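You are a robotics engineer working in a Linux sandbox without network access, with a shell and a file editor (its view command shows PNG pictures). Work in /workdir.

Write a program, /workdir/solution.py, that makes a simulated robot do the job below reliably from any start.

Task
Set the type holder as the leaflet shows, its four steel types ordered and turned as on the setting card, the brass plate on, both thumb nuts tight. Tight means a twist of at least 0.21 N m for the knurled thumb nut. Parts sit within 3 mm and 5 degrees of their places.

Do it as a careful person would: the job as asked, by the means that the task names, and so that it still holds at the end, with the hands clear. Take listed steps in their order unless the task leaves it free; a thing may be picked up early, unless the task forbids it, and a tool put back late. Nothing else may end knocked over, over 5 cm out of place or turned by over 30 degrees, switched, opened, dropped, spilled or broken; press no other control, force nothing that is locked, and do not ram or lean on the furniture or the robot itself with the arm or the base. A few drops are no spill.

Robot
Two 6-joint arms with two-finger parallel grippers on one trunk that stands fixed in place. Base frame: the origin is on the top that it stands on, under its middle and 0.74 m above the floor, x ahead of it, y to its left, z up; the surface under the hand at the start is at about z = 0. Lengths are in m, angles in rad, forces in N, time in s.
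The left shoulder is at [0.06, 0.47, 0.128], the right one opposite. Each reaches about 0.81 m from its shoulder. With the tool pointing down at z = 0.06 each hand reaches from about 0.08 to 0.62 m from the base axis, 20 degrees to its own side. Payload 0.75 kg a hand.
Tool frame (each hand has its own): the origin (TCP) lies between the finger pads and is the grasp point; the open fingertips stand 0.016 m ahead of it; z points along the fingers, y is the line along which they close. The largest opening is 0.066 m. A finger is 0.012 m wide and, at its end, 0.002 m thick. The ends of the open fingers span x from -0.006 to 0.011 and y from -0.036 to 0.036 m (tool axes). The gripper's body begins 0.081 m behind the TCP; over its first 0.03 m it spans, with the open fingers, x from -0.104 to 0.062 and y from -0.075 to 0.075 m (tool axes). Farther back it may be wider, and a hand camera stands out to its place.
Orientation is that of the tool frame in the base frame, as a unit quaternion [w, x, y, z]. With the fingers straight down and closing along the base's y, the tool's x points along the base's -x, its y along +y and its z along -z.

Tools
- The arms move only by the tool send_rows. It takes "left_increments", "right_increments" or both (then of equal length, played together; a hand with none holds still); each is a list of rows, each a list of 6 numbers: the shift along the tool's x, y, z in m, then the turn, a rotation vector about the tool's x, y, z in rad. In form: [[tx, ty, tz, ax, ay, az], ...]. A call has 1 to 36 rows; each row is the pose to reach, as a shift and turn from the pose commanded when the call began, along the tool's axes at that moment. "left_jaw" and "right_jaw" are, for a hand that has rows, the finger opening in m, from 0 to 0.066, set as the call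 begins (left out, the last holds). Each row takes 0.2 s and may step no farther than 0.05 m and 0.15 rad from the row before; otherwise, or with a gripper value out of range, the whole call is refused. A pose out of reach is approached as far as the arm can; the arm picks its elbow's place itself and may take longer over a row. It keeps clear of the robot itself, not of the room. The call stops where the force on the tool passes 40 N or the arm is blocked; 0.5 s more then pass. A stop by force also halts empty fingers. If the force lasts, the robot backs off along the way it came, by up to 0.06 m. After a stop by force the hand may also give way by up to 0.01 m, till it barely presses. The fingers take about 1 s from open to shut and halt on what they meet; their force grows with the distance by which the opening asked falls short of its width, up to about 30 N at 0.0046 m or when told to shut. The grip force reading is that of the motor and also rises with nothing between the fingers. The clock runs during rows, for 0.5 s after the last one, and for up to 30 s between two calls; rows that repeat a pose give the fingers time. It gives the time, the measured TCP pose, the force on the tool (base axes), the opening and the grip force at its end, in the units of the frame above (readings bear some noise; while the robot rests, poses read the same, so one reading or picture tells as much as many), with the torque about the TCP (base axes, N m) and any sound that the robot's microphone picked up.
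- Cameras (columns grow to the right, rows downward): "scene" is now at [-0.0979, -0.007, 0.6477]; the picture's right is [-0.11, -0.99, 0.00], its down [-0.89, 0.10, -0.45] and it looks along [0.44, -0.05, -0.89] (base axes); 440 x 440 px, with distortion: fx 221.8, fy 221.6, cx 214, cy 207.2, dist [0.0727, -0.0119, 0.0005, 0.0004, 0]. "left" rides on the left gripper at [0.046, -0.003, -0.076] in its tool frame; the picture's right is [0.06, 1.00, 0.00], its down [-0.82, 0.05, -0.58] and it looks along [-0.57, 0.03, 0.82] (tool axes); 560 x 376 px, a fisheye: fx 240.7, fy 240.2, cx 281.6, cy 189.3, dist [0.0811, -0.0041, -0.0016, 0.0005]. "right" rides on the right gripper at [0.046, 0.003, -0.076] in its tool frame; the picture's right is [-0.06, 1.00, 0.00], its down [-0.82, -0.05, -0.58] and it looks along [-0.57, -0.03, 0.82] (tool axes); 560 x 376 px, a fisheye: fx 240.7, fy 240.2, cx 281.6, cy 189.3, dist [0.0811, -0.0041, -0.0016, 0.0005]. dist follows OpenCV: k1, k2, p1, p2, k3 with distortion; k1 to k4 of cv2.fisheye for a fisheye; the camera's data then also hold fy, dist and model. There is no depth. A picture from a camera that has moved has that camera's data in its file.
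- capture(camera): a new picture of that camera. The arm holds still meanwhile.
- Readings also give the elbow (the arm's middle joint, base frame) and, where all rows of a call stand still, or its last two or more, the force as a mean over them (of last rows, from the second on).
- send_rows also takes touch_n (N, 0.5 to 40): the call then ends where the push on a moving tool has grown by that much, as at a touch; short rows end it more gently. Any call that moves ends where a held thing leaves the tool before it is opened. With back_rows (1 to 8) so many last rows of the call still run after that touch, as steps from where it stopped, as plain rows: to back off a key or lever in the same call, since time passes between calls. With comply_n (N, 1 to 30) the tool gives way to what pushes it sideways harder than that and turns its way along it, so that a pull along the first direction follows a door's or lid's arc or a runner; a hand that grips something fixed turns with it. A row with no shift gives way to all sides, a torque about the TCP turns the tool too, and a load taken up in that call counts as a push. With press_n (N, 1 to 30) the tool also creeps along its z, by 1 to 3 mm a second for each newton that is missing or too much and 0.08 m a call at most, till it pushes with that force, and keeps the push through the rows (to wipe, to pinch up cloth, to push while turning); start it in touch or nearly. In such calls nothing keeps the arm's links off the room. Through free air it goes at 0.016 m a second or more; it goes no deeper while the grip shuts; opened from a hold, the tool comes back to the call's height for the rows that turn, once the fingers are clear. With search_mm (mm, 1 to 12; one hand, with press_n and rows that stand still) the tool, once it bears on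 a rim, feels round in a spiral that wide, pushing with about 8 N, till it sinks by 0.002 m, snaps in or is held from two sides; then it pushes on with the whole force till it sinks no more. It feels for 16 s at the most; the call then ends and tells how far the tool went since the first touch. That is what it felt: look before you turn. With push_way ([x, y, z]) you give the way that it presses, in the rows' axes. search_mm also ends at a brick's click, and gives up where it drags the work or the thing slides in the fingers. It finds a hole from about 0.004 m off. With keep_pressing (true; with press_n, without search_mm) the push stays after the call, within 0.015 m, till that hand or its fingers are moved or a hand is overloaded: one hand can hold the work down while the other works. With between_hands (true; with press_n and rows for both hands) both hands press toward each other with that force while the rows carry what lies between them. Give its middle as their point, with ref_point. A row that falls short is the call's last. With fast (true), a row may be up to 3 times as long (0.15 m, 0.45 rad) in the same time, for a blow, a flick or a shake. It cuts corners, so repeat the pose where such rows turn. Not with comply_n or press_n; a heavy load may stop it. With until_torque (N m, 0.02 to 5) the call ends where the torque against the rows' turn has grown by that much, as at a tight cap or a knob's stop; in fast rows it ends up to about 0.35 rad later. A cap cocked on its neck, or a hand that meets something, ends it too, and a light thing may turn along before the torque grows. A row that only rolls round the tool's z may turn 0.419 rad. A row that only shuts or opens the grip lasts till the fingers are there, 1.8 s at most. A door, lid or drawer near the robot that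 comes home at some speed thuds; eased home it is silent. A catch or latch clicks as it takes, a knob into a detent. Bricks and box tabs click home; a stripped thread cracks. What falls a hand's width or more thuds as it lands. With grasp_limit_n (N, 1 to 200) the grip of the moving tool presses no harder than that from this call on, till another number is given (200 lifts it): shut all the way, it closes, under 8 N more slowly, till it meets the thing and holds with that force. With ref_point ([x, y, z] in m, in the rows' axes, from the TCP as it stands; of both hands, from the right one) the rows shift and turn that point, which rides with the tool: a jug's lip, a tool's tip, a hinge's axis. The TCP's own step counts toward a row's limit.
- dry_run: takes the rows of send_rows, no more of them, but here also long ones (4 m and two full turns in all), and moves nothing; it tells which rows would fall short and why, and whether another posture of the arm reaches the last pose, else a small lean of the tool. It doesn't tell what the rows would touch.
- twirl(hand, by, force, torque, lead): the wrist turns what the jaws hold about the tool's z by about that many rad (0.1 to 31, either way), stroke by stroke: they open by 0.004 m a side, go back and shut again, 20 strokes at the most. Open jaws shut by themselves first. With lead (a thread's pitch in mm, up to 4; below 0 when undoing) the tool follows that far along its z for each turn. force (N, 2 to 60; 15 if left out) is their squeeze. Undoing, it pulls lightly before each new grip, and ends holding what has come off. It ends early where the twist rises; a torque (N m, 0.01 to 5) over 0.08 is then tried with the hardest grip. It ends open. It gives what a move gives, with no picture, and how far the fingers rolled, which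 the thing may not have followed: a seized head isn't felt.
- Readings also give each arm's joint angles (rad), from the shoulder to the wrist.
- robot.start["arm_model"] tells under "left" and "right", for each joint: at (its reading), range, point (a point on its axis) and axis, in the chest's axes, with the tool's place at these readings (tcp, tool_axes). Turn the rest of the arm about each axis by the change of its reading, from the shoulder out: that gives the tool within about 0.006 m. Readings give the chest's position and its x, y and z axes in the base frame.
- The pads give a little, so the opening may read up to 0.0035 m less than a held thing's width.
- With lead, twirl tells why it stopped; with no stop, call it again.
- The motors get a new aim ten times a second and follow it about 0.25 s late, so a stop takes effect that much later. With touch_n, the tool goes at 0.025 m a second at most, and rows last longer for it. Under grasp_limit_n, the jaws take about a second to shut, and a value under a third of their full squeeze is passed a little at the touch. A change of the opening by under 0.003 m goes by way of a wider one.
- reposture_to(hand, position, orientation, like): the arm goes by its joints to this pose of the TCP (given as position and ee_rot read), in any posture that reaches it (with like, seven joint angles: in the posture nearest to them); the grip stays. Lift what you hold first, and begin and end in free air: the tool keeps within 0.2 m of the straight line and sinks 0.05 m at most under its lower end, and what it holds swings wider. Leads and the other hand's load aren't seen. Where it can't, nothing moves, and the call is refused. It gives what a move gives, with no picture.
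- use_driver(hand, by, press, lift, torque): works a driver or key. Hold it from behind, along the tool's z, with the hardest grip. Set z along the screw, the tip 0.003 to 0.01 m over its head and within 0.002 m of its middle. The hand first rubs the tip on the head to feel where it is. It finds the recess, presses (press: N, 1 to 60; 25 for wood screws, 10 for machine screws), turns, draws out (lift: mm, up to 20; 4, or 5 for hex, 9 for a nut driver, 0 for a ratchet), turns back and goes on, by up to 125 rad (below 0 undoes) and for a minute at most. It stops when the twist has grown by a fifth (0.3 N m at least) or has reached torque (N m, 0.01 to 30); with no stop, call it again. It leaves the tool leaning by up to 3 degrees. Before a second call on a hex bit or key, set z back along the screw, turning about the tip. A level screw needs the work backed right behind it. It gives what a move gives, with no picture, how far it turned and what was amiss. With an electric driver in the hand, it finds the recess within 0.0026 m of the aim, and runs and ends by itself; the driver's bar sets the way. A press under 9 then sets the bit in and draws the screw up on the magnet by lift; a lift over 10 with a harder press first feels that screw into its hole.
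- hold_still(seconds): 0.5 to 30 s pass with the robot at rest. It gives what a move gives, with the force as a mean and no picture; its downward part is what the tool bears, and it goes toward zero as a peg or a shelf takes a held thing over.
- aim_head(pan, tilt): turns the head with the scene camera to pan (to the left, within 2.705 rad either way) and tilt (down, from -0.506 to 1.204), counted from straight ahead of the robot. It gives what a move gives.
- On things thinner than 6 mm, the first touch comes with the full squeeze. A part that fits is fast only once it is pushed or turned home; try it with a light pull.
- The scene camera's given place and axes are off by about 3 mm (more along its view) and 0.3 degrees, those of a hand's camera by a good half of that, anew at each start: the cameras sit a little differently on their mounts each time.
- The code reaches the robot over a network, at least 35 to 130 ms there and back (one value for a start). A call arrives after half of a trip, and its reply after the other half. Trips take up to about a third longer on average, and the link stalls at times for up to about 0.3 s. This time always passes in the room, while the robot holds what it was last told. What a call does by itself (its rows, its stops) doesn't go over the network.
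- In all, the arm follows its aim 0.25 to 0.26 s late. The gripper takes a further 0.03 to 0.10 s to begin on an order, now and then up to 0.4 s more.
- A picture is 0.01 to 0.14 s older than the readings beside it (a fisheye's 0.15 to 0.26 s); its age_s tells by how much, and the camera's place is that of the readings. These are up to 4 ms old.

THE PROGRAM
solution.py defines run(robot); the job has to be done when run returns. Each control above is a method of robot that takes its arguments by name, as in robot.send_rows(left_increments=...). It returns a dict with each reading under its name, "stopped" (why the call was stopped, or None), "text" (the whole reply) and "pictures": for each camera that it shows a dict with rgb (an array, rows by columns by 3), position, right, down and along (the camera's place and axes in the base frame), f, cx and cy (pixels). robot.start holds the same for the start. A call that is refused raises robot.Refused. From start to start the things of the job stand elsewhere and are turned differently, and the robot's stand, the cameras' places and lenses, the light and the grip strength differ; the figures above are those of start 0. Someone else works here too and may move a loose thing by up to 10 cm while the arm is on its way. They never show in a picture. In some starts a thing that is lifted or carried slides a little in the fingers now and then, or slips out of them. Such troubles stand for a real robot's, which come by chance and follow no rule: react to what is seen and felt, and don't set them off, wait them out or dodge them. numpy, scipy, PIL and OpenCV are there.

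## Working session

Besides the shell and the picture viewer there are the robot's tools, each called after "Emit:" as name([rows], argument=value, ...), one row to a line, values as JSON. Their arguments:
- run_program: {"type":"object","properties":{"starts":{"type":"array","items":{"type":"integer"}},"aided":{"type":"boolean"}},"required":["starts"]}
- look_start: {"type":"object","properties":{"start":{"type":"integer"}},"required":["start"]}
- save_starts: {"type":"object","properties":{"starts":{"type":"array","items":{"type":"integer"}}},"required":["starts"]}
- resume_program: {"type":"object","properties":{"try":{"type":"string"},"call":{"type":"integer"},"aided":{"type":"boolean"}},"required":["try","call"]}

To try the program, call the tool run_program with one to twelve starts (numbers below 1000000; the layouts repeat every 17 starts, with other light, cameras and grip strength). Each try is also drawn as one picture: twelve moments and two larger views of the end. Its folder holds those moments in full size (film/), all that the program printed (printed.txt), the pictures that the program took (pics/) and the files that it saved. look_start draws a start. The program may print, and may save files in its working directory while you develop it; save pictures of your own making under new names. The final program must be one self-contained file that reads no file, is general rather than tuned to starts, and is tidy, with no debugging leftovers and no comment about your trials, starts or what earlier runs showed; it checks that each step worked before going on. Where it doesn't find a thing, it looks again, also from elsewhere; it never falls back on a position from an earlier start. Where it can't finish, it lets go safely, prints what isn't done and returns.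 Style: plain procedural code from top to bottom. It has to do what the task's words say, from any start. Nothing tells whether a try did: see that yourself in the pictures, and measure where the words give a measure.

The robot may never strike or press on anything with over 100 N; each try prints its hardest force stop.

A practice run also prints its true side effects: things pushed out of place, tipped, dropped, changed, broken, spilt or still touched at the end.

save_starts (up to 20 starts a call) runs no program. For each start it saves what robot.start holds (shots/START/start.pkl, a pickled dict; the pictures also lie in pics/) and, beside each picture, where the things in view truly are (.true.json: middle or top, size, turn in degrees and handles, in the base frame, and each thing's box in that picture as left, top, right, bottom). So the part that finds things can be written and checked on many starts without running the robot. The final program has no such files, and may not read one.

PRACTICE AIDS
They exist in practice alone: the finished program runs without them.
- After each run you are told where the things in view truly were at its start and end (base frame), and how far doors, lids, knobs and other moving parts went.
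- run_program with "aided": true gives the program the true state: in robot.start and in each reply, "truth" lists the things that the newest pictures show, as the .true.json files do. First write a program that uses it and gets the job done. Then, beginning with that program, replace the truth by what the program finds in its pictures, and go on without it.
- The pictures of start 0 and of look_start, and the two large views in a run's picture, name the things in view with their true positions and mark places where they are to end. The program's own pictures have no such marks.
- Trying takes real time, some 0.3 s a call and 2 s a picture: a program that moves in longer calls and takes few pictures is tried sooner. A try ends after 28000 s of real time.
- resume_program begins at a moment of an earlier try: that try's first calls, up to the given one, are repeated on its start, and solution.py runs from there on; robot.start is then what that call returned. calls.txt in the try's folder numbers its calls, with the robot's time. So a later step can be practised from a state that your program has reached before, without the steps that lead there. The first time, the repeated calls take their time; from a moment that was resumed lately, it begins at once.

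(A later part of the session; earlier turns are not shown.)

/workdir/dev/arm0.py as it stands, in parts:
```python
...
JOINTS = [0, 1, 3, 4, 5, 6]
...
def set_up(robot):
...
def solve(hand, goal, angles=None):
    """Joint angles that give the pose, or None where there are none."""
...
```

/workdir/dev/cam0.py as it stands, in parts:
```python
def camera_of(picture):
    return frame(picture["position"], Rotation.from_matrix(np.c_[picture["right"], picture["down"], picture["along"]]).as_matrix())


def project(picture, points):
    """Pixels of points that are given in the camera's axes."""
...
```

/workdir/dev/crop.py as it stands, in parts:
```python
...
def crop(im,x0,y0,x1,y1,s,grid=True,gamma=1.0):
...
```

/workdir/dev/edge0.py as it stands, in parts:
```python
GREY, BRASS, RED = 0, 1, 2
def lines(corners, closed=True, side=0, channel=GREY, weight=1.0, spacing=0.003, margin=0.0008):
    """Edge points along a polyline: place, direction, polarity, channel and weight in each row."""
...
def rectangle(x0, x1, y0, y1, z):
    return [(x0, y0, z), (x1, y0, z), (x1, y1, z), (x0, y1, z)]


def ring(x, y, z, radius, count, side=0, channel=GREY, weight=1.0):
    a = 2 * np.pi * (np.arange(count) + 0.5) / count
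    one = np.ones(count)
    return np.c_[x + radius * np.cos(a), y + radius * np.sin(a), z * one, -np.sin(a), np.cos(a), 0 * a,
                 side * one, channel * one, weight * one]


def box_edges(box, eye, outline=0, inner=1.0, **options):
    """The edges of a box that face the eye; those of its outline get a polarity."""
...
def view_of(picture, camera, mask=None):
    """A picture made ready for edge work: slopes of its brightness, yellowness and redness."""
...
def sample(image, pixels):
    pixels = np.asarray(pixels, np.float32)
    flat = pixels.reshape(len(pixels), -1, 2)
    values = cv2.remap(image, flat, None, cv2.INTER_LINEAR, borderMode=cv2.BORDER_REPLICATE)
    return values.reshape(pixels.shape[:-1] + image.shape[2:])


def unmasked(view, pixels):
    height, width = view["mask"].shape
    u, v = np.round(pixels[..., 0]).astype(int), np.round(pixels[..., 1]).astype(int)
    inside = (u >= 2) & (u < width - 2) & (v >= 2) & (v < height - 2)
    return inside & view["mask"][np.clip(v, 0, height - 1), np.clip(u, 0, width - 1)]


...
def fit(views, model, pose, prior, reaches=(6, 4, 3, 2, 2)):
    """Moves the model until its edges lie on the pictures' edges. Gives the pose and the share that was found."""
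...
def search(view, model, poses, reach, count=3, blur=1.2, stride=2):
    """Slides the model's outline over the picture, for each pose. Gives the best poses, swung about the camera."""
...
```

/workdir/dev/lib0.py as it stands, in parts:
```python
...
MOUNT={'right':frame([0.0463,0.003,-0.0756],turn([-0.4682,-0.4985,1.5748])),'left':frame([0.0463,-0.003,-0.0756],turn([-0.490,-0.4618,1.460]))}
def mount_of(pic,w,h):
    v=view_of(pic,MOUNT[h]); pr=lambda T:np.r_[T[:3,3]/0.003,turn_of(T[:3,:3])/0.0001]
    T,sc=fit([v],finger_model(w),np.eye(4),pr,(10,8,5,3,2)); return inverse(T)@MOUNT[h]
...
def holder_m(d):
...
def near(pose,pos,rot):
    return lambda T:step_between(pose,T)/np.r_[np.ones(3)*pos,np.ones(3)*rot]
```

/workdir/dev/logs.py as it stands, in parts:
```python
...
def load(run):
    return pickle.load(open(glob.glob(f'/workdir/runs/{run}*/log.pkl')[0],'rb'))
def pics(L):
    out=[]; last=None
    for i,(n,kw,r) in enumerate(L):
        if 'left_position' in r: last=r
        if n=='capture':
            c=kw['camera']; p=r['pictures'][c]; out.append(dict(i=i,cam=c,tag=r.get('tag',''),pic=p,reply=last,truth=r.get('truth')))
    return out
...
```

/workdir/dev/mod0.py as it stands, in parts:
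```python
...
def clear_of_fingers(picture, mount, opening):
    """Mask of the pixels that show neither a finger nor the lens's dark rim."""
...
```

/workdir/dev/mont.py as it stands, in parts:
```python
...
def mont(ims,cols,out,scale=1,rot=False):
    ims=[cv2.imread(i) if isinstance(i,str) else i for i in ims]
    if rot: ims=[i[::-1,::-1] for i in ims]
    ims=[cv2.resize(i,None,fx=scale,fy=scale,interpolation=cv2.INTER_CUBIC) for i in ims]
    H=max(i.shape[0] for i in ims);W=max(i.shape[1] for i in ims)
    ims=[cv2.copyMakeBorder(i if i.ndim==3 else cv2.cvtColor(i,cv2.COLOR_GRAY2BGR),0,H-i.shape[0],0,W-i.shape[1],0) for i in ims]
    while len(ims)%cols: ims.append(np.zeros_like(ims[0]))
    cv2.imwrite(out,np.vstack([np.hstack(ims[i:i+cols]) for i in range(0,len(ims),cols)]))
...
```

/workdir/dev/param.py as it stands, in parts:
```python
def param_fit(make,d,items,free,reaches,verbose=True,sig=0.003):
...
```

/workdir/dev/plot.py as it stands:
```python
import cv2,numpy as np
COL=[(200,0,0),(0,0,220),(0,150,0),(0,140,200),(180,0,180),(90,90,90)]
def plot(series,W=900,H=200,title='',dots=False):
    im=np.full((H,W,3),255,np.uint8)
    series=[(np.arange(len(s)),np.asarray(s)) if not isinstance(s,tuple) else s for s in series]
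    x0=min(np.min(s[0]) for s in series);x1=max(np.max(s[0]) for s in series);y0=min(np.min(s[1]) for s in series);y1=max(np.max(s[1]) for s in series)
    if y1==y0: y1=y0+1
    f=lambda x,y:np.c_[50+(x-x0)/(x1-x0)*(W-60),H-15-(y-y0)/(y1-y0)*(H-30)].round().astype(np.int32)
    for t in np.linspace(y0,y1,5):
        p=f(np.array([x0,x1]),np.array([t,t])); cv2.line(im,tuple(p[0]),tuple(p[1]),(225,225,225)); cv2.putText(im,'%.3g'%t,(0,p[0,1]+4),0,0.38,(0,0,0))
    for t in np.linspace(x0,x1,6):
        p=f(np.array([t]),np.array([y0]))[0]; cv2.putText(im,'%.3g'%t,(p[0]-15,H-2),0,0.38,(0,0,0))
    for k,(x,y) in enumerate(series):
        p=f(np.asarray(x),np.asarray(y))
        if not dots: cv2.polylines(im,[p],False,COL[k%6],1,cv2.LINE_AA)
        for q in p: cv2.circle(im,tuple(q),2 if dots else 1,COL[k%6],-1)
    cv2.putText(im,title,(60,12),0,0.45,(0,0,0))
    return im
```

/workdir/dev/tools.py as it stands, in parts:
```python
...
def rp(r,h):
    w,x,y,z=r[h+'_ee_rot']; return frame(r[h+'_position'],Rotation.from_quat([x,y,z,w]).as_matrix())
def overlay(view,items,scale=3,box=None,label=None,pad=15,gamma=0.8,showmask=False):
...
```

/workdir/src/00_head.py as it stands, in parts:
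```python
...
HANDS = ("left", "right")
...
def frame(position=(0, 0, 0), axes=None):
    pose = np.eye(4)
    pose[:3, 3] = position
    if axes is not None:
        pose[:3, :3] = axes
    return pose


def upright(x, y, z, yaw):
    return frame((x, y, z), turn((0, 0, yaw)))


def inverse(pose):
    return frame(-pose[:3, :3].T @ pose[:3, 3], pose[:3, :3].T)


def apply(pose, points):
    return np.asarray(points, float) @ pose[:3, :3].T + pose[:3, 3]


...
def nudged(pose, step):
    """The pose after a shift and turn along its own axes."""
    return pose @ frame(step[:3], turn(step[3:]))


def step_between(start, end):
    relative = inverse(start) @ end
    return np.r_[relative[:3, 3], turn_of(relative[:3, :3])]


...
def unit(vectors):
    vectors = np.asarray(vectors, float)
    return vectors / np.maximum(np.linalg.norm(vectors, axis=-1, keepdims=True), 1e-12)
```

Emit:
run_program(starts=[0,2,3,10], aided=true)

```text
start 0: the program ran to its end; ended at 113 s after 246 calls; force stops 0; side effects: none; picture: runs/006_start0/film.png
truly, at the start (base frame, m): steel type middle [0.134, -0.033, 0.021], turned -50.0 degrees; steel type middle [0.126, 0.262, 0.021], turned 37.0 degrees; steel type middle [0.141, 0.088, 0.021], turned 11.0 degrees; steel type middle [0.176, 0.005, 0.021], turned 179.0 degrees; brass retaining plate middle [0.213, -0.29, 0.017], turned -90.0 degrees; knurled thumb nut middle [0.302, -0.286, 0.008], turned 73.0 degrees; knurled thumb nut middle [0.333, -0.058, 0.008], turned -88.0 degrees; setting card middle [0.522, 0.199, 0.089], turned -73.0 degrees; type holder leaflet middle [0.511, -0.22, 0.133], turned -85.0 degrees
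truly, at the end (base frame, m): steel type middle [0.134, -0.033, 0.021], turned -50.0 degrees; steel type middle [0.126, 0.262, 0.021], turned 37.0 degrees; steel type middle [0.141, 0.088, 0.021], turned 11.0 degrees; steel type middle [0.176, 0.005, 0.021], turned 179.0 degrees; brass retaining plate middle [0.213, -0.29, 0.017], turned -90.0 degrees; knurled thumb nut middle [0.302, -0.286, 0.008], turned 73.0 degrees; knurled thumb nut middle [0.333, -0.058, 0.008], turned -88.0 degrees; type holder leaflet middle [0.511, -0.22, 0.133], turned -85.0 degrees; setting card middle [0.522, 0.199, 0.089], turned -73.0 degrees

start 2: the program ran to its end; ended at 111 s after 246 calls; force stops 0; side effects: none; picture: runs/006_start2/film.png
truly, at the start (base frame, m): steel type middle [0.157, 0.091, 0.021], turned -68.0 degrees; steel type middle [0.348, 0.159, 0.021], turned -179.0 degrees; steel type middle [0.085, 0.223, 0.021], turned 44.0 degrees; steel type middle [0.274, 0.516, 0.021], turned 60.0 degrees; brass retaining plate middle [0.213, -0.14, 0.017], turned -90.0 degrees; knurled thumb nut middle [0.131, -0.14, 0.008], turned -102.0 degrees; knurled thumb nut middle [0.273, -0.186, 0.008], turned -81.0 degrees; type holder leaflet middle [0.462, -0.129, 0.133], turned -99.0 degrees; setting card middle [0.538, 0.3, 0.089], turned -91.0 degrees
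truly, at the end (base frame, m): steel type middle [0.157, 0.091, 0.021], turned -68.0 degrees; steel type middle [0.348, 0.159, 0.021], turned -179.0 degrees; steel type middle [0.085, 0.223, 0.021], turned 44.0 degrees; steel type middle [0.274, 0.516, 0.021], turned 60.0 degrees; brass retaining plate middle [0.213, -0.14, 0.017], turned -90.0 degrees; knurled thumb nut middle [0.131, -0.14, 0.008], turned -102.0 degrees; knurled thumb nut middle [0.273, -0.186, 0.008], turned -81.0 degrees; setting card middle [0.538, 0.3, 0.089], turned -91.0 degrees; type holder leaflet middle [0.462, -0.129, 0.133], turned -99.0 degrees

start 3: the program ran to its end; ended at 121 s after 246 calls; force stops 0; side effects: none; picture: runs/006_start3/film.png
truly, at the start (base frame, m): steel type middle [0.339, 0.423, 0.021], turned -147.0 degrees; steel type middle [0.127, 0.008, 0.021], turned -97.0 degrees; steel type middle [0.345, 0.314, 0.021], turned 132.0 degrees; steel type middle [0.299, 0.225, 0.021], turned -5.0 degrees; brass retaining plate middle [0.163, -0.19, 0.017], turned -90.0 degrees; knurled thumb nut middle [0.37, 0.128, 0.008], turned -130.0 degrees; knurled thumb nut middle [0.085, -0.233, 0.008], turned 109.0 degrees; setting card middle [0.491, 0.354, 0.089], turned -109.0 degrees; type holder leaflet middle [0.46, -0.129, 0.133], turned -86.0 degrees
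truly, at the end (base frame, m): steel type middle [0.339, 0.423, 0.021], turned -147.0 degrees; steel type middle [0.127, 0.008, 0.021], turned -97.0 degrees; steel type middle [0.345, 0.314, 0.021], turned 132.0 degrees; steel type middle [0.299, 0.225, 0.021], turned -5.0 degrees; brass retaining plate middle [0.163, -0.19, 0.017], turned -90.0 degrees; knurled thumb nut middle [0.37, 0.128, 0.008], turned -130.0 degrees; knurled thumb nut middle [0.085, -0.233, 0.008], turned 109.0 degrees; setting card middle [0.491, 0.354, 0.089], turned -109.0 degrees; type holder leaflet middle [0.46, -0.129, 0.133], turned -86.0 degrees

start 10: the program ran to its end; ended at 112 s after 246 calls; force stops 0; side effects: none; picture: runs/006_start10/film.png
truly, at the start (base frame, m): steel type middle [0.365, 0.126, 0.021], turned -141.0 degrees; steel type middle [0.353, 0.041, 0.021], turned 162.0 degrees; steel type middle [0.038, 0.265, 0.021], turned -13.0 degrees; steel type middle [0.327, 0.236, 0.021], turned -142.0 degrees; brass retaining plate middle [0.213, -0.24, 0.017], turned -90.0 degrees; knurled thumb nut middle [0.361, -0.008, 0.008], turned 132.0 degrees; knurled thumb nut middle [0.277, -0.179, 0.008], turned -153.0 degrees; type holder leaflet middle [0.478, -0.265, 0.133], turned -89.0 degrees; setting card middle [0.59, 0.14, 0.089], turned -86.0 degrees
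truly, at the end (base frame, m): steel type middle [0.365, 0.126, 0.021], turned -141.0 degrees; steel type middle [0.353, 0.041, 0.021], turned 162.0 degrees; steel type middle [0.038, 0.265, 0.021], turned -13.0 degrees; steel type middle [0.327, 0.236, 0.021], turned -142.0 degrees; brass retaining plate middle [0.213, -0.24, 0.017], turned -90.0 degrees; knurled thumb nut middle [0.361, -0.008, 0.008], turned 132.0 degrees; knurled thumb nut middle [0.277, -0.179, 0.008], turned -153.0 degrees; type holder leaflet middle [0.478, -0.265, 0.133], turned -89.0 degrees; setting card middle [0.59, 0.14, 0.089], turned -86.0 degrees
```

```bash
cd /workdir; ls -l --time-style=full-iso runs/006*/{log.pkl,solution.py}; df -h . | tail -1
```

```text
-rw-r--r-- 1 agent agent 79515363 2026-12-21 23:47:43.485291461 +0000 runs/006_start0/log.pkl
-rw-r--r-- 1 agent agent     8376 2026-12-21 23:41:59.720678583 +0000 runs/006_start0/solution.py
-rw-r--r-- 1 agent agent 79515629 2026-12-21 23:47:36.317291171 +0000 runs/006_start10/log.pkl
-rw-r--r-- 1 agent agent     8376 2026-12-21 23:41:58.950170902 +0000 runs/006_start10/solution.py
-rw-r--r-- 1 agent agent 79515183 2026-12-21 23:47:45.649291548 +0000 runs/006_start2/log.pkl
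-rw-r--r-- 1 agent agent     8376 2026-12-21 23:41:59.603125934 +0000 runs/006_start2/solution.py
-rw-r--r-- 1 agent agent 79515245 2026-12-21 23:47:51.693291792 +0000 runs/006_start3/log.pkl
-rw-r--r-- 1 agent agent     8376 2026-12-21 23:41:59.728288890 +0000 runs/006_start3/solution.py
/dev/vda        252G  2.0G   80G   3% /
```

```bash
cd /workdir; cat >> dev/lib0.py <<'EOF'
H1=dict(bx=.0419,by=.125,bz=.010,kx=.0223,ky=.1002,kz=.04,px=.016,py0=.0717,py1=.0997,pz=.05,sy=.086,sr=.0026,sz=.0695,pitch=.026,pw=.0097,scx=.0332,scy=.1166,scr=.0045,scr2=.0017,scz=.0119,
        rx0=-.0385,rx1=-.0245,ry0=.0602,ry1=.096,rz0=.0139,rz1=.0373,ly0=-.063,ly1=.023,lz0=.0165,lz1=.0329)
def iter_views(run,L=None,sel=None):
    L=L or load(run); P=pics(L); st=L[0][2]; m={h:mount_of(st['pictures'][h],st[h+'_grip_width'],h) for h in HANDS}
    for p in P:
        h=p['cam']
        if h=='scene' or (sel and not sel(p)): continue
        tool=camera_of(p['pic'])@inverse(MOUNT[h])
        v=view_of(p['pic'],tool@m[h],clear_of_fingers(p['pic'],m[h],p['reply'][h+'_grip_width'])); v.update(tag=p['tag'],i=p['i'],hand=h,tool=tool,reply=p['reply'],run=run); yield v
EOF
cat > dev/k2.py <<'EOF'
exec(open('/workdir/dev/lib0.py').read()); exec(open('/workdir/dev/arm0.py').read())
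cv2.setNumThreads(1)
m=holder_m(H1)
for n in sys.argv[1:]:
    run='006_start'+n; L=load(run); set_up(type('r',(),{'start':L[0][2]}))
    P=[t['centre'] for t in L[3][2]['truth'] if 'plate' in t['name']][0]; H=upright(P[0]+.037,P[1]+.26,0,0)
    C={h:rp(L[0][2],h) for h in HANDS}; cmd={}
    for i,(nm,kw,r) in enumerate(L):
        for h in HANDS:
            if h+'_increments' in kw: C[h]=nudged(C[h],np.array(kw[h+'_increments'][-1]))
        cmd[i]=dict(C)
    T=None; out=[]
    for v in iter_views(run,L):
        if T is None or v['tag']=='rand':
            if T is None:
                c=search(v,m,[H@upright(0,0,z,a) for z in (-.008,0,.008) for a in (-.06,-.03,0,.03,.06)],30,2)
                T,s=max((fit([v],m,T,near(H,.02,.06),(8,6,4,3,2)) for _,T in c),key=lambda r:r[1])
        T,s=fit([v],m,T,near(T,.02,.06),(12,8,5,3,2,2))
        h=v['hand']; true=H@inverse(T)@v['tool']
        q0=np.array(v['reply'][h+'_joint angles'])[JOINTS]; q=solve(h,v['tool'],q0)
        out.append(np.r_[s,q0,q,solve(h,true,q),solve(h,cmd[v['i']][h],q),true[:3,3],v['tool'][:3,3],rp(v['reply'],h)[:3,3],step_between(H,T)])
    np.save(f'/workdir/v/k{n}.npy',np.array(out)); print(n,h,np.array(out)[:,0].min())
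EOF
(python3 dev/k2.py 0 2 & python3 dev/k2.py 3 10; wait); python3 -c "
import sys; sys.path.insert(0,'dev')
from plot import *
rows=[]
for j in range(6):
    r=[]
    for n in (0,2,10):
        o=np.load(f'v/k{n}.npy')[1+16*j:17+16*j]
        f=lambda a:(a-a.mean())*1000
        c=f(o[:,19+j])
        r.append(plot([(c,f(o[:,7+j])),(c,f(o[:,13+j])),(c,c)],W=600,H=220,title=f'start{n} j{j} blue read, red true vs cmd'))
    rows.append(np.hstack(r))
cv2.imwrite('v/a.png',np.vstack(rows))
"
```

```text
3 left 0.6009110731902872
10 right 0.703420853289718
0 right 0.6614562637176901
2 left 0.6000672771012195
```

View /workdir/v/a.png

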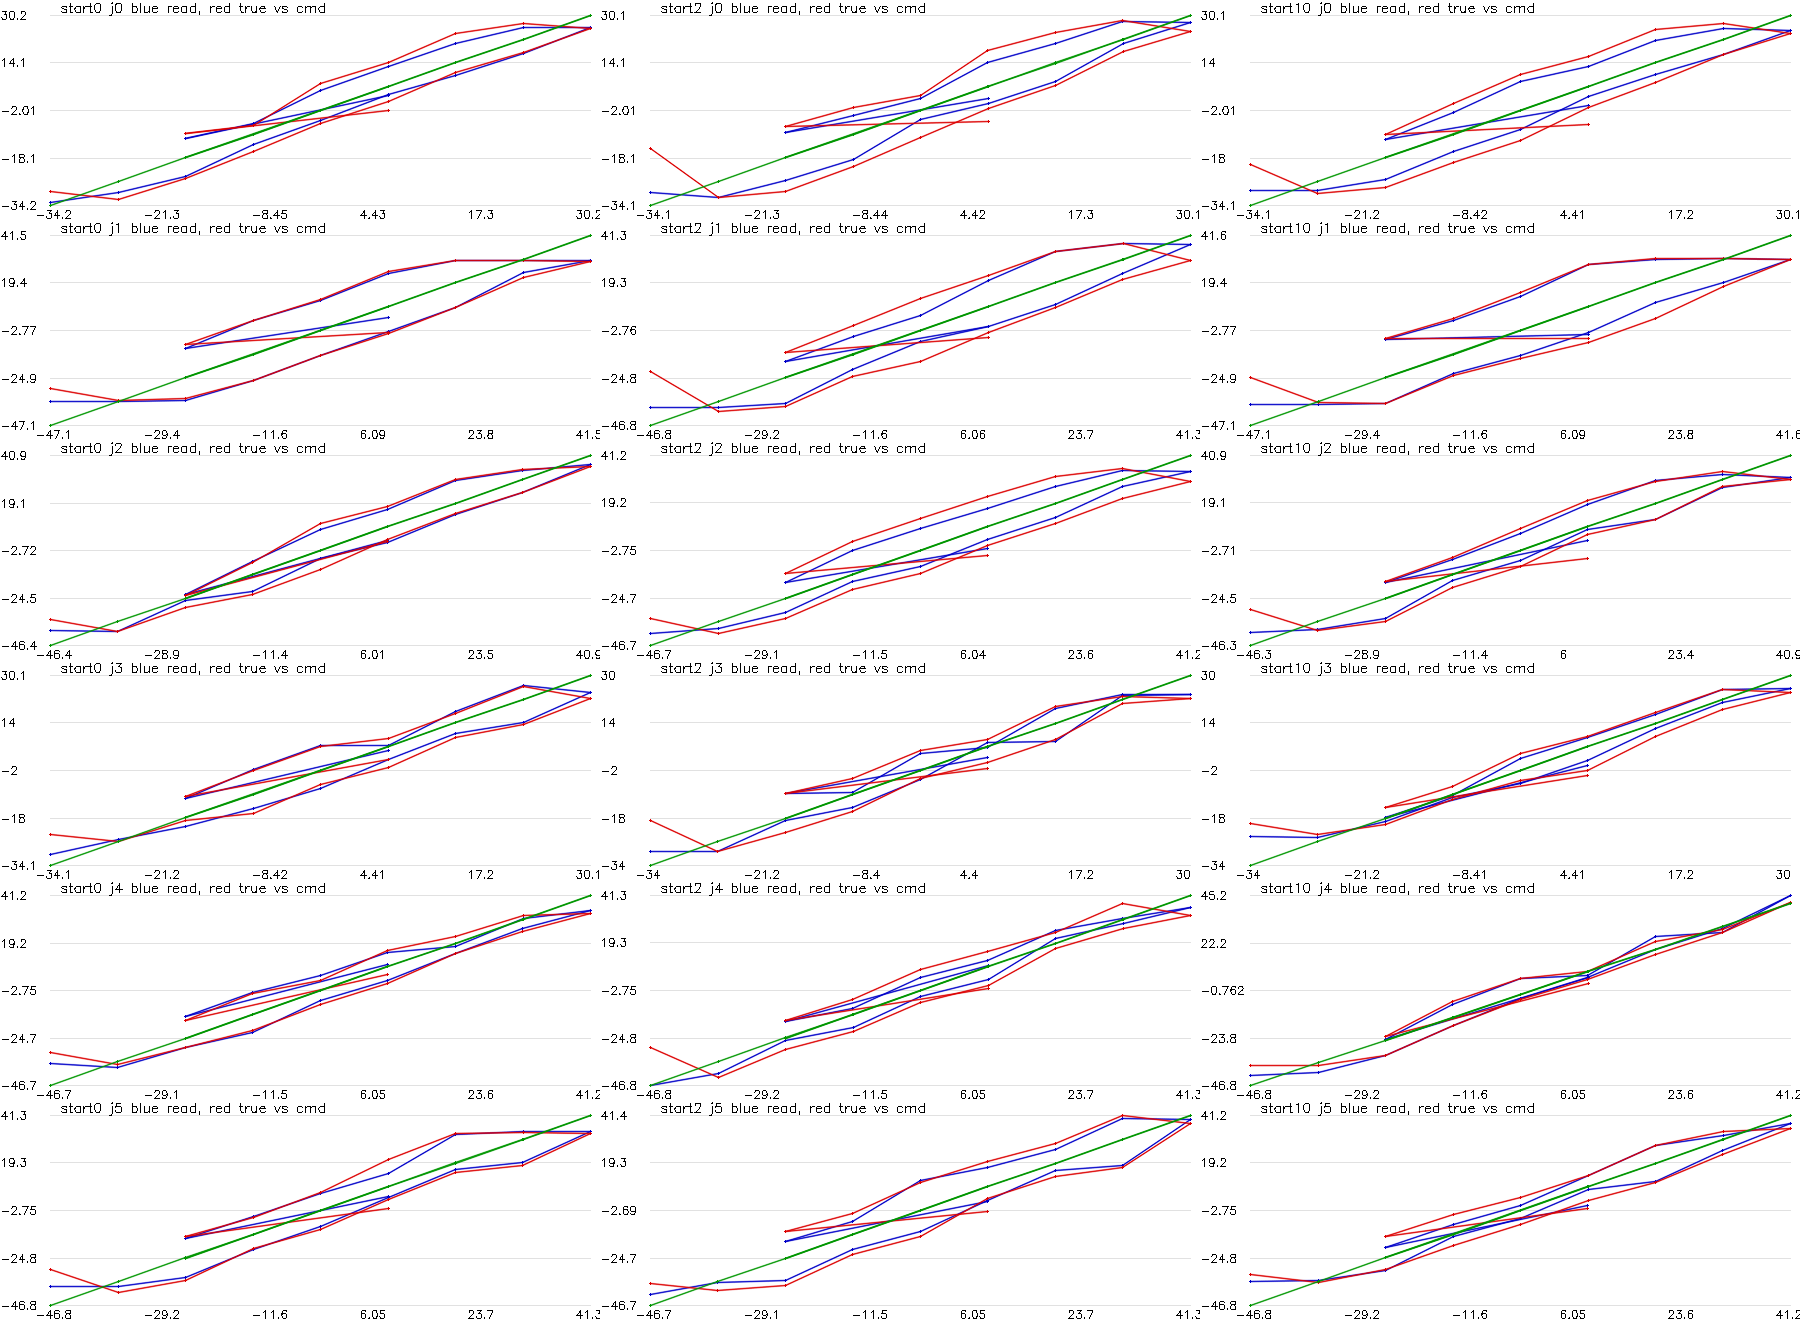

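```bash
cd /workdir; cat > dev/k3.py <<'EOF'
exec(open('/workdir/dev/lib0.py').read())
from plot import *
rows=[]
for n in (0,2,3,10):
    o=np.load(f'v/k{n}.npy')
    r=[]
    e=(o[:,19:25]-o[:,7:13])[97:]; dq=np.diff(o[:,7:13],axis=0)[96:]
    print(n,'stair',[ (round(np.median((o[:,19+j]-o[:,7+j])[1+16*j+4:1+16*j+9])*1000,1),round(np.median((o[:,19+j]-o[:,7+j])[1+16*j+12:1+16*j+15])*1000,1)) for j in range(6)])
    for j in range(6): r.append(plot([(dq[:,j]*1000,e[:,j]*1000)],W=310,H=220,title=f's{n} j{j} cmd-read vs move',dots=True))
    rows.append(np.hstack(r))
    print(' reply-vs-pic pos',((o[:,31:34]-o[:,28:31])*1000).std(0), 'holder seen std (stairs j3..5)',(o[52:56,34:]).std(0)*1000)
cv2.imwrite('v/a.png',np.vstack(rows))
EOF
python3 dev/k3.py
cat > dev/t1.py <<'EOF'
exec(open('/workdir/dev/lib0.py').read())
ims=[]
for run,ids in (('005_start0',(31,33,39,41,109,111,116,118,46,51,60)),('005_start4',(95,97,102,104,109,111))):
    for p in pics(load(run)):
        if p['i'] in ids: ims.append(crop(bgr(p['pic']),235,200,335,310,3.1,grid=False,gamma=0.7))
mont(ims,6,'v/b.png')
EOF
python3 dev/t1.py
```

```text
0 stair [(np.float64(2.2), np.float64(-8.6)), (np.float64(1.9), np.float64(-23.6)), (np.float64(7.5), np.float64(-3.4)), (np.float64(16.4), np.float64(2.4)), (np.float64(5.0), np.float64(-9.8)), (np.float64(2.6), np.float64(-13.4))]
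 reply-vs-pic pos [0.1645 0.1847 0.1904] holder seen std (stairs j3..5) [0.2962 0.2461 0.1569 1.0212 1.6311 0.2355]
2 stair [(np.float64(6.7), np.float64(-2.8)), (np.float64(8.8), np.float64(-5.6)), (np.float64(1.3), np.float64(-15.4)), (np.float64(5.9), np.float64(-2.8)), (np.float64(6.6), np.float64(-2.4)), (np.float64(7.8), np.float64(-6.4))]
 reply-vs-pic pos [0.1546 0.167  0.1695] holder seen std (stairs j3..5) [0.7519 0.5627 0.1918 1.7785 2.7907 0.47  ]
3 stair [(np.float64(5.1), np.float64(-4.9)), (np.float64(3.4), np.float64(-16.7)), (np.float64(5.4), np.float64(-10.3)), (np.float64(12.0), np.float64(3.9)), (np.float64(-3.7), np.float64(-2.4)), (np.float64(1.0), np.float64(-9.5))]
 reply-vs-pic pos [0.1998 0.2175 0.2215] holder seen std (stairs j3..5) [0.6556 0.1757 0.1217 0.5469 2.3235 0.4893]
10 stair [(np.float64(5.7), np.float64(-6.8)), (np.float64(6.2), np.float64(-21.0)), (np.float64(10.6), np.float64(-1.2)), (np.float64(10.9), np.float64(6.6)), (np.float64(-3.2), np.float64(-10.3)), (np.float64(4.5), np.float64(-3.9))]
 reply-vs-pic pos [0.197  0.1948 0.2406] holder seen std (stairs j3..5) [0.502  0.0396 0.0974 0.4737 2.015  0.1322]
```

View /workdir/v/a.png

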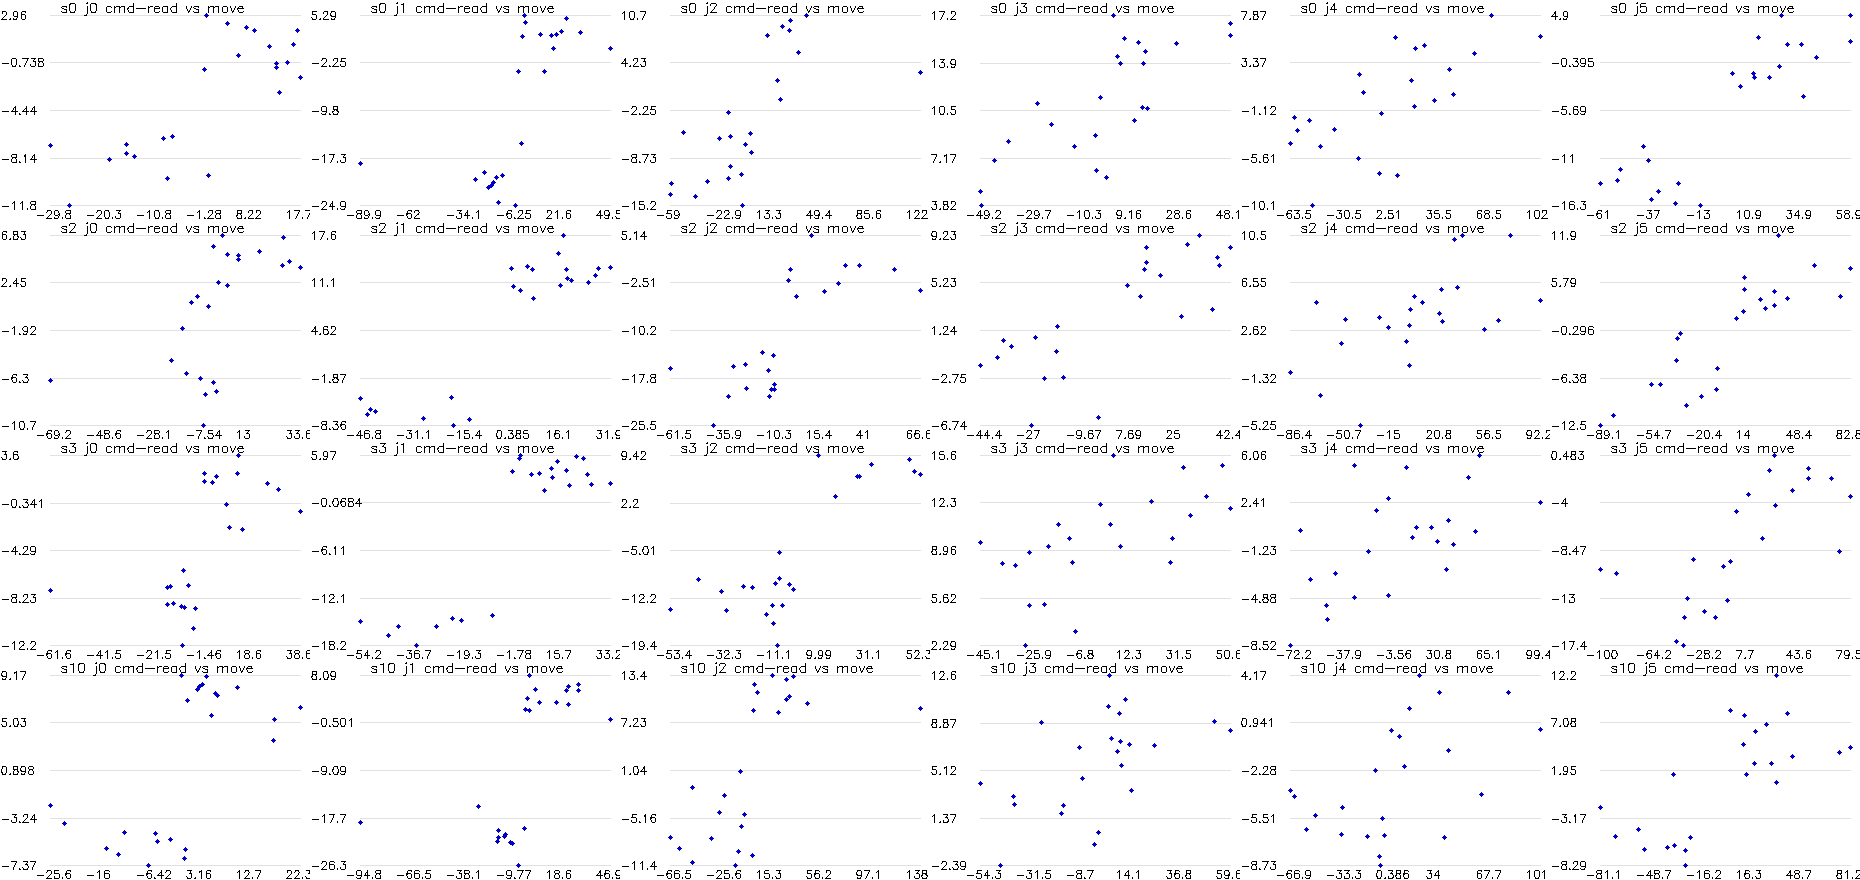

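View /workdir/v/b.png

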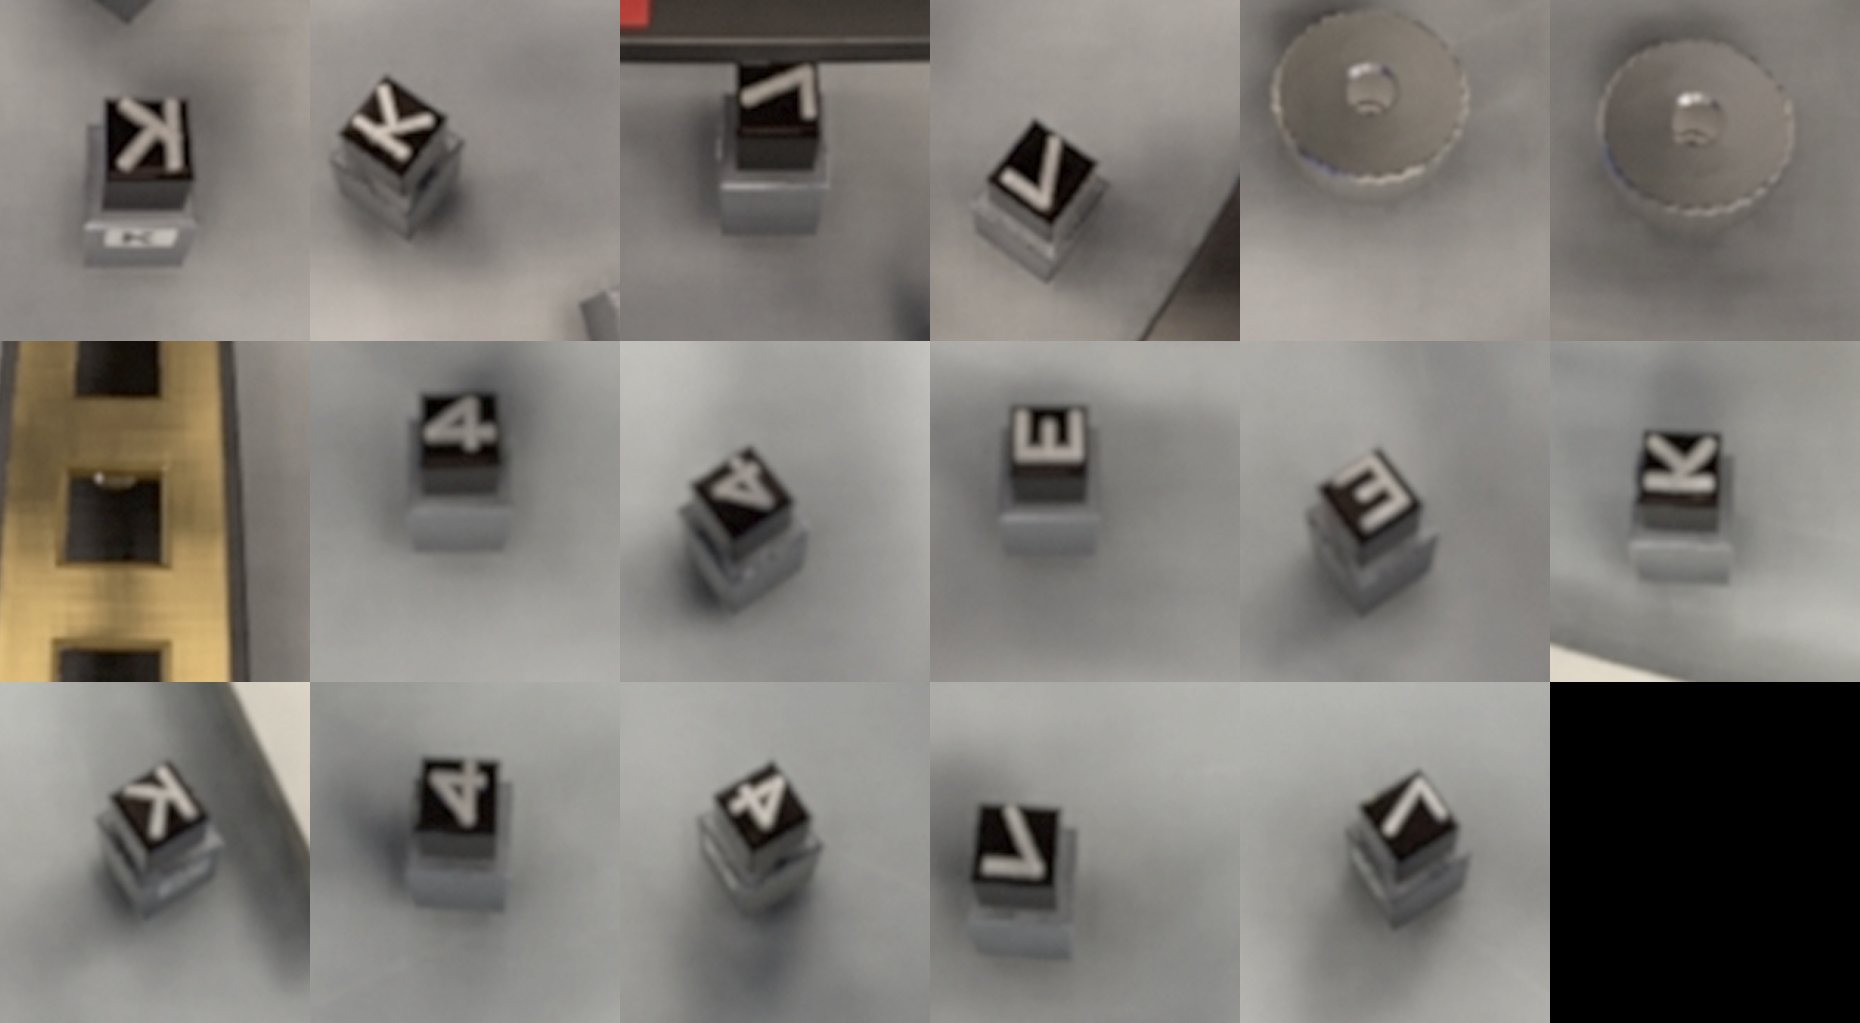

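```bash
cd /workdir; cat > dev/t2.py <<'EOF'
exec(open('/workdir/dev/lib0.py').read()); exec(open('/workdir/dev/param.py').read())
T0=dict(sw=.009,sz=.026,hw=.007,hz=.041)
def type_m(d):
    g=type('o',(),d); sh=(-g.sw,g.sw,-g.sw,g.sw,0,g.sz); hd=(-g.hw,g.hw,-g.hw,g.hw,g.sz,g.hz)
    def m(eye): return np.vstack([box_edges(sh,eye,0,.5,spacing=.00213),box_edges(hd,eye,-1,.5,spacing=.00213)]),[sh,hd]
    return m
_,fits=pickle.load(open('/workdir/v/holder.pkl','rb')); fits={(r,i):T for r,i,T in fits}
items=[]; m=type_m(T0); mh=holder_m(H1)
for run,H in (('005_start0',upright(.25,-.03,0,0)),('005_start4',upright(.3,.07,0,0))):
    tr=json.load(open(f'/workdir/shots/{run[9:]}/pics/000_scene.true.json'))['things'][:4] if (json:=__import__('json')) else 0
    corr={}
    for v in iter_views(run):
        h=v['hand']
        if (run,v['i']) in fits:
            T=fits[run,v['i']]; v['camera']=H@inverse(T)@v['camera']; corr[h]=(H@inverse(T))[:3,:3]; tight=True
        elif v['tag']=='steel type':
            c=v['tool'][:3,3]; v['camera']=frame(c-corr[h]@c,corr[h])@v['camera']; tight=False
        else: continue
        for k,t in enumerate(tr):
            P=upright(*t['centre'][:2],0,np.radians(t['yaw']+90)); c=apply(inverse(v['camera'])@P,[0,0,.02])
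            if np.linalg.norm(c)>.2 or not unmasked(v,project(v,apply(inverse(v['camera'])@P,[(x,y,z) for x in (-.012,.012) for y in (-.012,.012) for z in (0,.043)]))).all(): continue
            cs=search(v,m,[P@upright(0,0,z,0) for z in (-.005,0,.005)],16,1,stride=1)
            T,s=fit([v],m,cs[0][1],near(P,.01,.01),(4,3,2,2))
            vv={a:b for a,b in v.items() if not isinstance(a,tuple)}; vv['k']=k
            if s>.4: items.append([[vv],T,near(P,.003 if tight else .01,.006 if tight else .012)])
print(len(items))
d=param_fit(type_m,T0,items,['sz','hw','hz'],(3,3,3,2,2,2),verbose=False)
d=param_fit(type_m,d,items,['sw','sz','hw','hz'],(2,2,2),verbose=False); m=type_m(d)
mont([overlay(it[0][0],[(m,it[1])],3,35,it[0][0]['i']) for it in items[:27]],9,'/workdir/v/a.png')
g=(np.arange(160)-79.5)*1e-4; B,A=np.meshgrid(-g,g,indexing='ij'); acc=[[] for _ in range(4)]
for (v,),T,_ in items:
    loc=inverse(v['camera'])@T; eye=inverse(loc)[:3,3]-[0,0,.043]
    if unit(eye)[2]<.8: continue
    im=sample(v['grey'],project(v,apply(loc,np.dstack([B,-A,0*A+.043])))); acc[v['k']].append(im/np.percentile(im[20:-20,20:-20],95))
out=[np.clip(np.mean(a,0)*230,0,255).astype(np.uint8) for a in acc]; print([len(a) for a in acc]); np.save('/workdir/v/glyphs.npy',np.array(out))
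mont(out,4,'/workdir/v/b.png',2.5)
EOF
time python3 dev/t2.py
```

```text
37
{'sw': 9.0, 'sz': 25.77, 'hw': 6.31, 'hz': 40.16}
{'sw': 8.98, 'sz': 25.77, 'hw': 6.3, 'hz': 40.14}
[7, 5, 8, 10]
real	0m41.961s
user	0m40.407s
sys	0m1.590s
```

View /workdir/v/a.png

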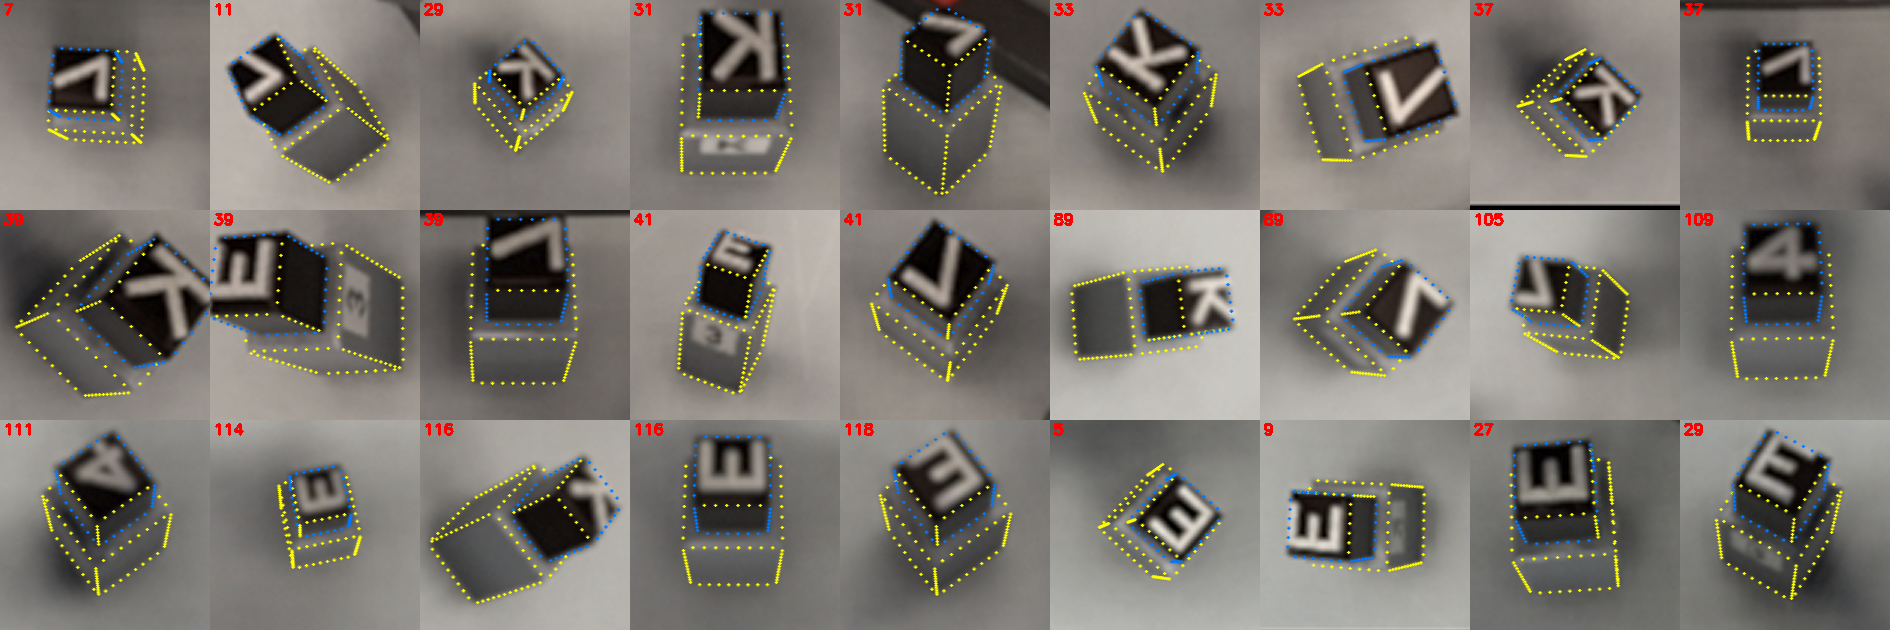

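View /workdir/v/b.png

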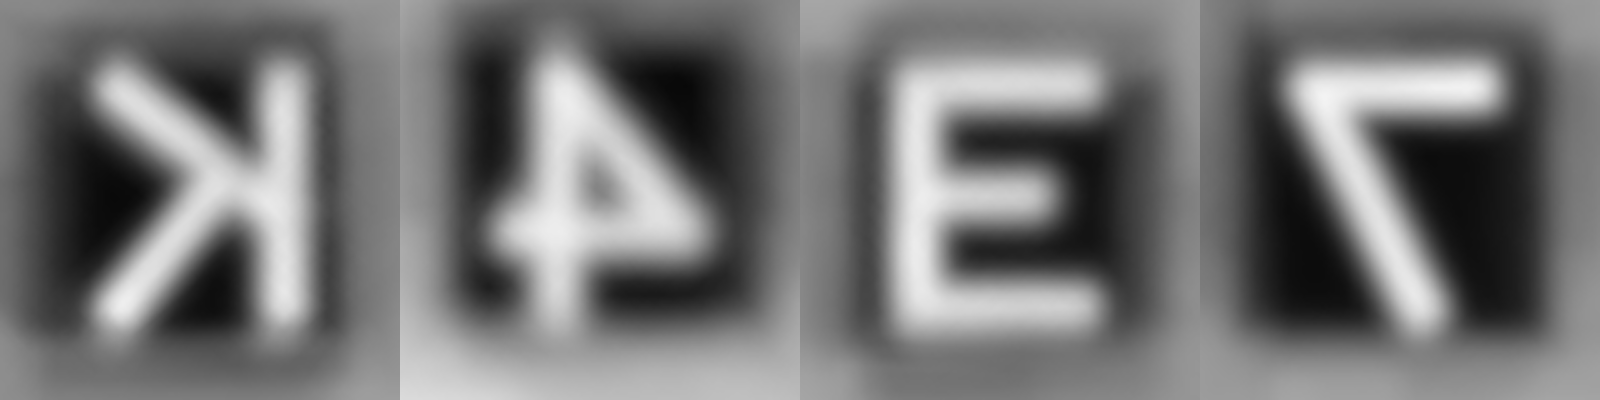

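```bash
cd /workdir; cat > dev/p1.py <<'EOF'
exec(open('/workdir/dev/lib0.py').read()); exec(open('/workdir/dev/param.py').read())
import json
P0=dict(px=.016,py=.1,pz=.006,ww=.0075,pitch=.026,hy=.086,hr=.004)
def plate_m(d):
    g=type('o',(),d); b=(-g.px,g.px,-g.py,g.py,0,g.pz)
    def m(eye):
        rows=[box_edges(b,eye,1,.5,spacing=.00413,channel=BRASS)]
        for k in (-1.5,-.5,.5,1.5): rows.append(lines(rectangle(-g.ww,g.ww,k*g.pitch-g.ww,k*g.pitch+g.ww,g.pz),side=-1,spacing=.00413))
        for s in (-1,1): rows.append(ring(0,s*g.hy,g.pz,g.hr,12,0))
        return np.vstack(rows),[b]
    return m
items=[]; m=plate_m(P0); nv=[]
for run in ('005_start0','005_start4'):
    tr=json.load(open(f'/workdir/shots/{run[9:]}/pics/000_scene.true.json'))['things']
    for v in iter_views(run,sel=lambda p:p['tag']=='plate'):
        P=upright(*tr[4]['centre'][:2],.014,0)
        cs=search(v,m,[P@upright(0,0,z,a) for z in (-.005,0,.005) for a in (-.05,0,.05)],30,1)
        T,s=fit([v],m,cs[0][1],near(P,.02,.05),(8,6,4,3,2,2)); print(s)
        items.append([[{a:b for a,b in v.items() if not isinstance(a,tuple)}],T,near(P,.02,.05)])
d=param_fit(plate_m,P0,items,['px','ww','pitch','hy','hr'],(4,3,3,3,2,2,2),verbose=False); m=plate_m(d)
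mont([overlay(items[k][0][0],[(m,items[k][1])],2.4,b,k,gamma=.55) for k,b in ((0,(120,20,420,150)),(1,(130,120,430,250)),(4,(120,20,420,150)),(5,(130,120,430,250)))]+[overlay(items[k][0][0],[(m,items[k][1])],2.4,(140,0,440,300),k,gamma=.55) for k in (3,7)],2,'/workdir/v/a.png')
EOF
time python3 dev/p1.py
```

```text
0.747794365998889
0.7327453573105063
0.8823478423743341
0.6702289418223123
0.7351002699906685
0.7771471573737294
0.8363011419958396
0.685221352764498
{'px': 15.8, 'py': 100.0, 'pz': 6.0, 'ww': 7.13, 'pitch': 25.78, 'hy': 84.48, 'hr': 3.39}
real	0m11.316s
user	0m10.889s
sys	0m0.598s
```

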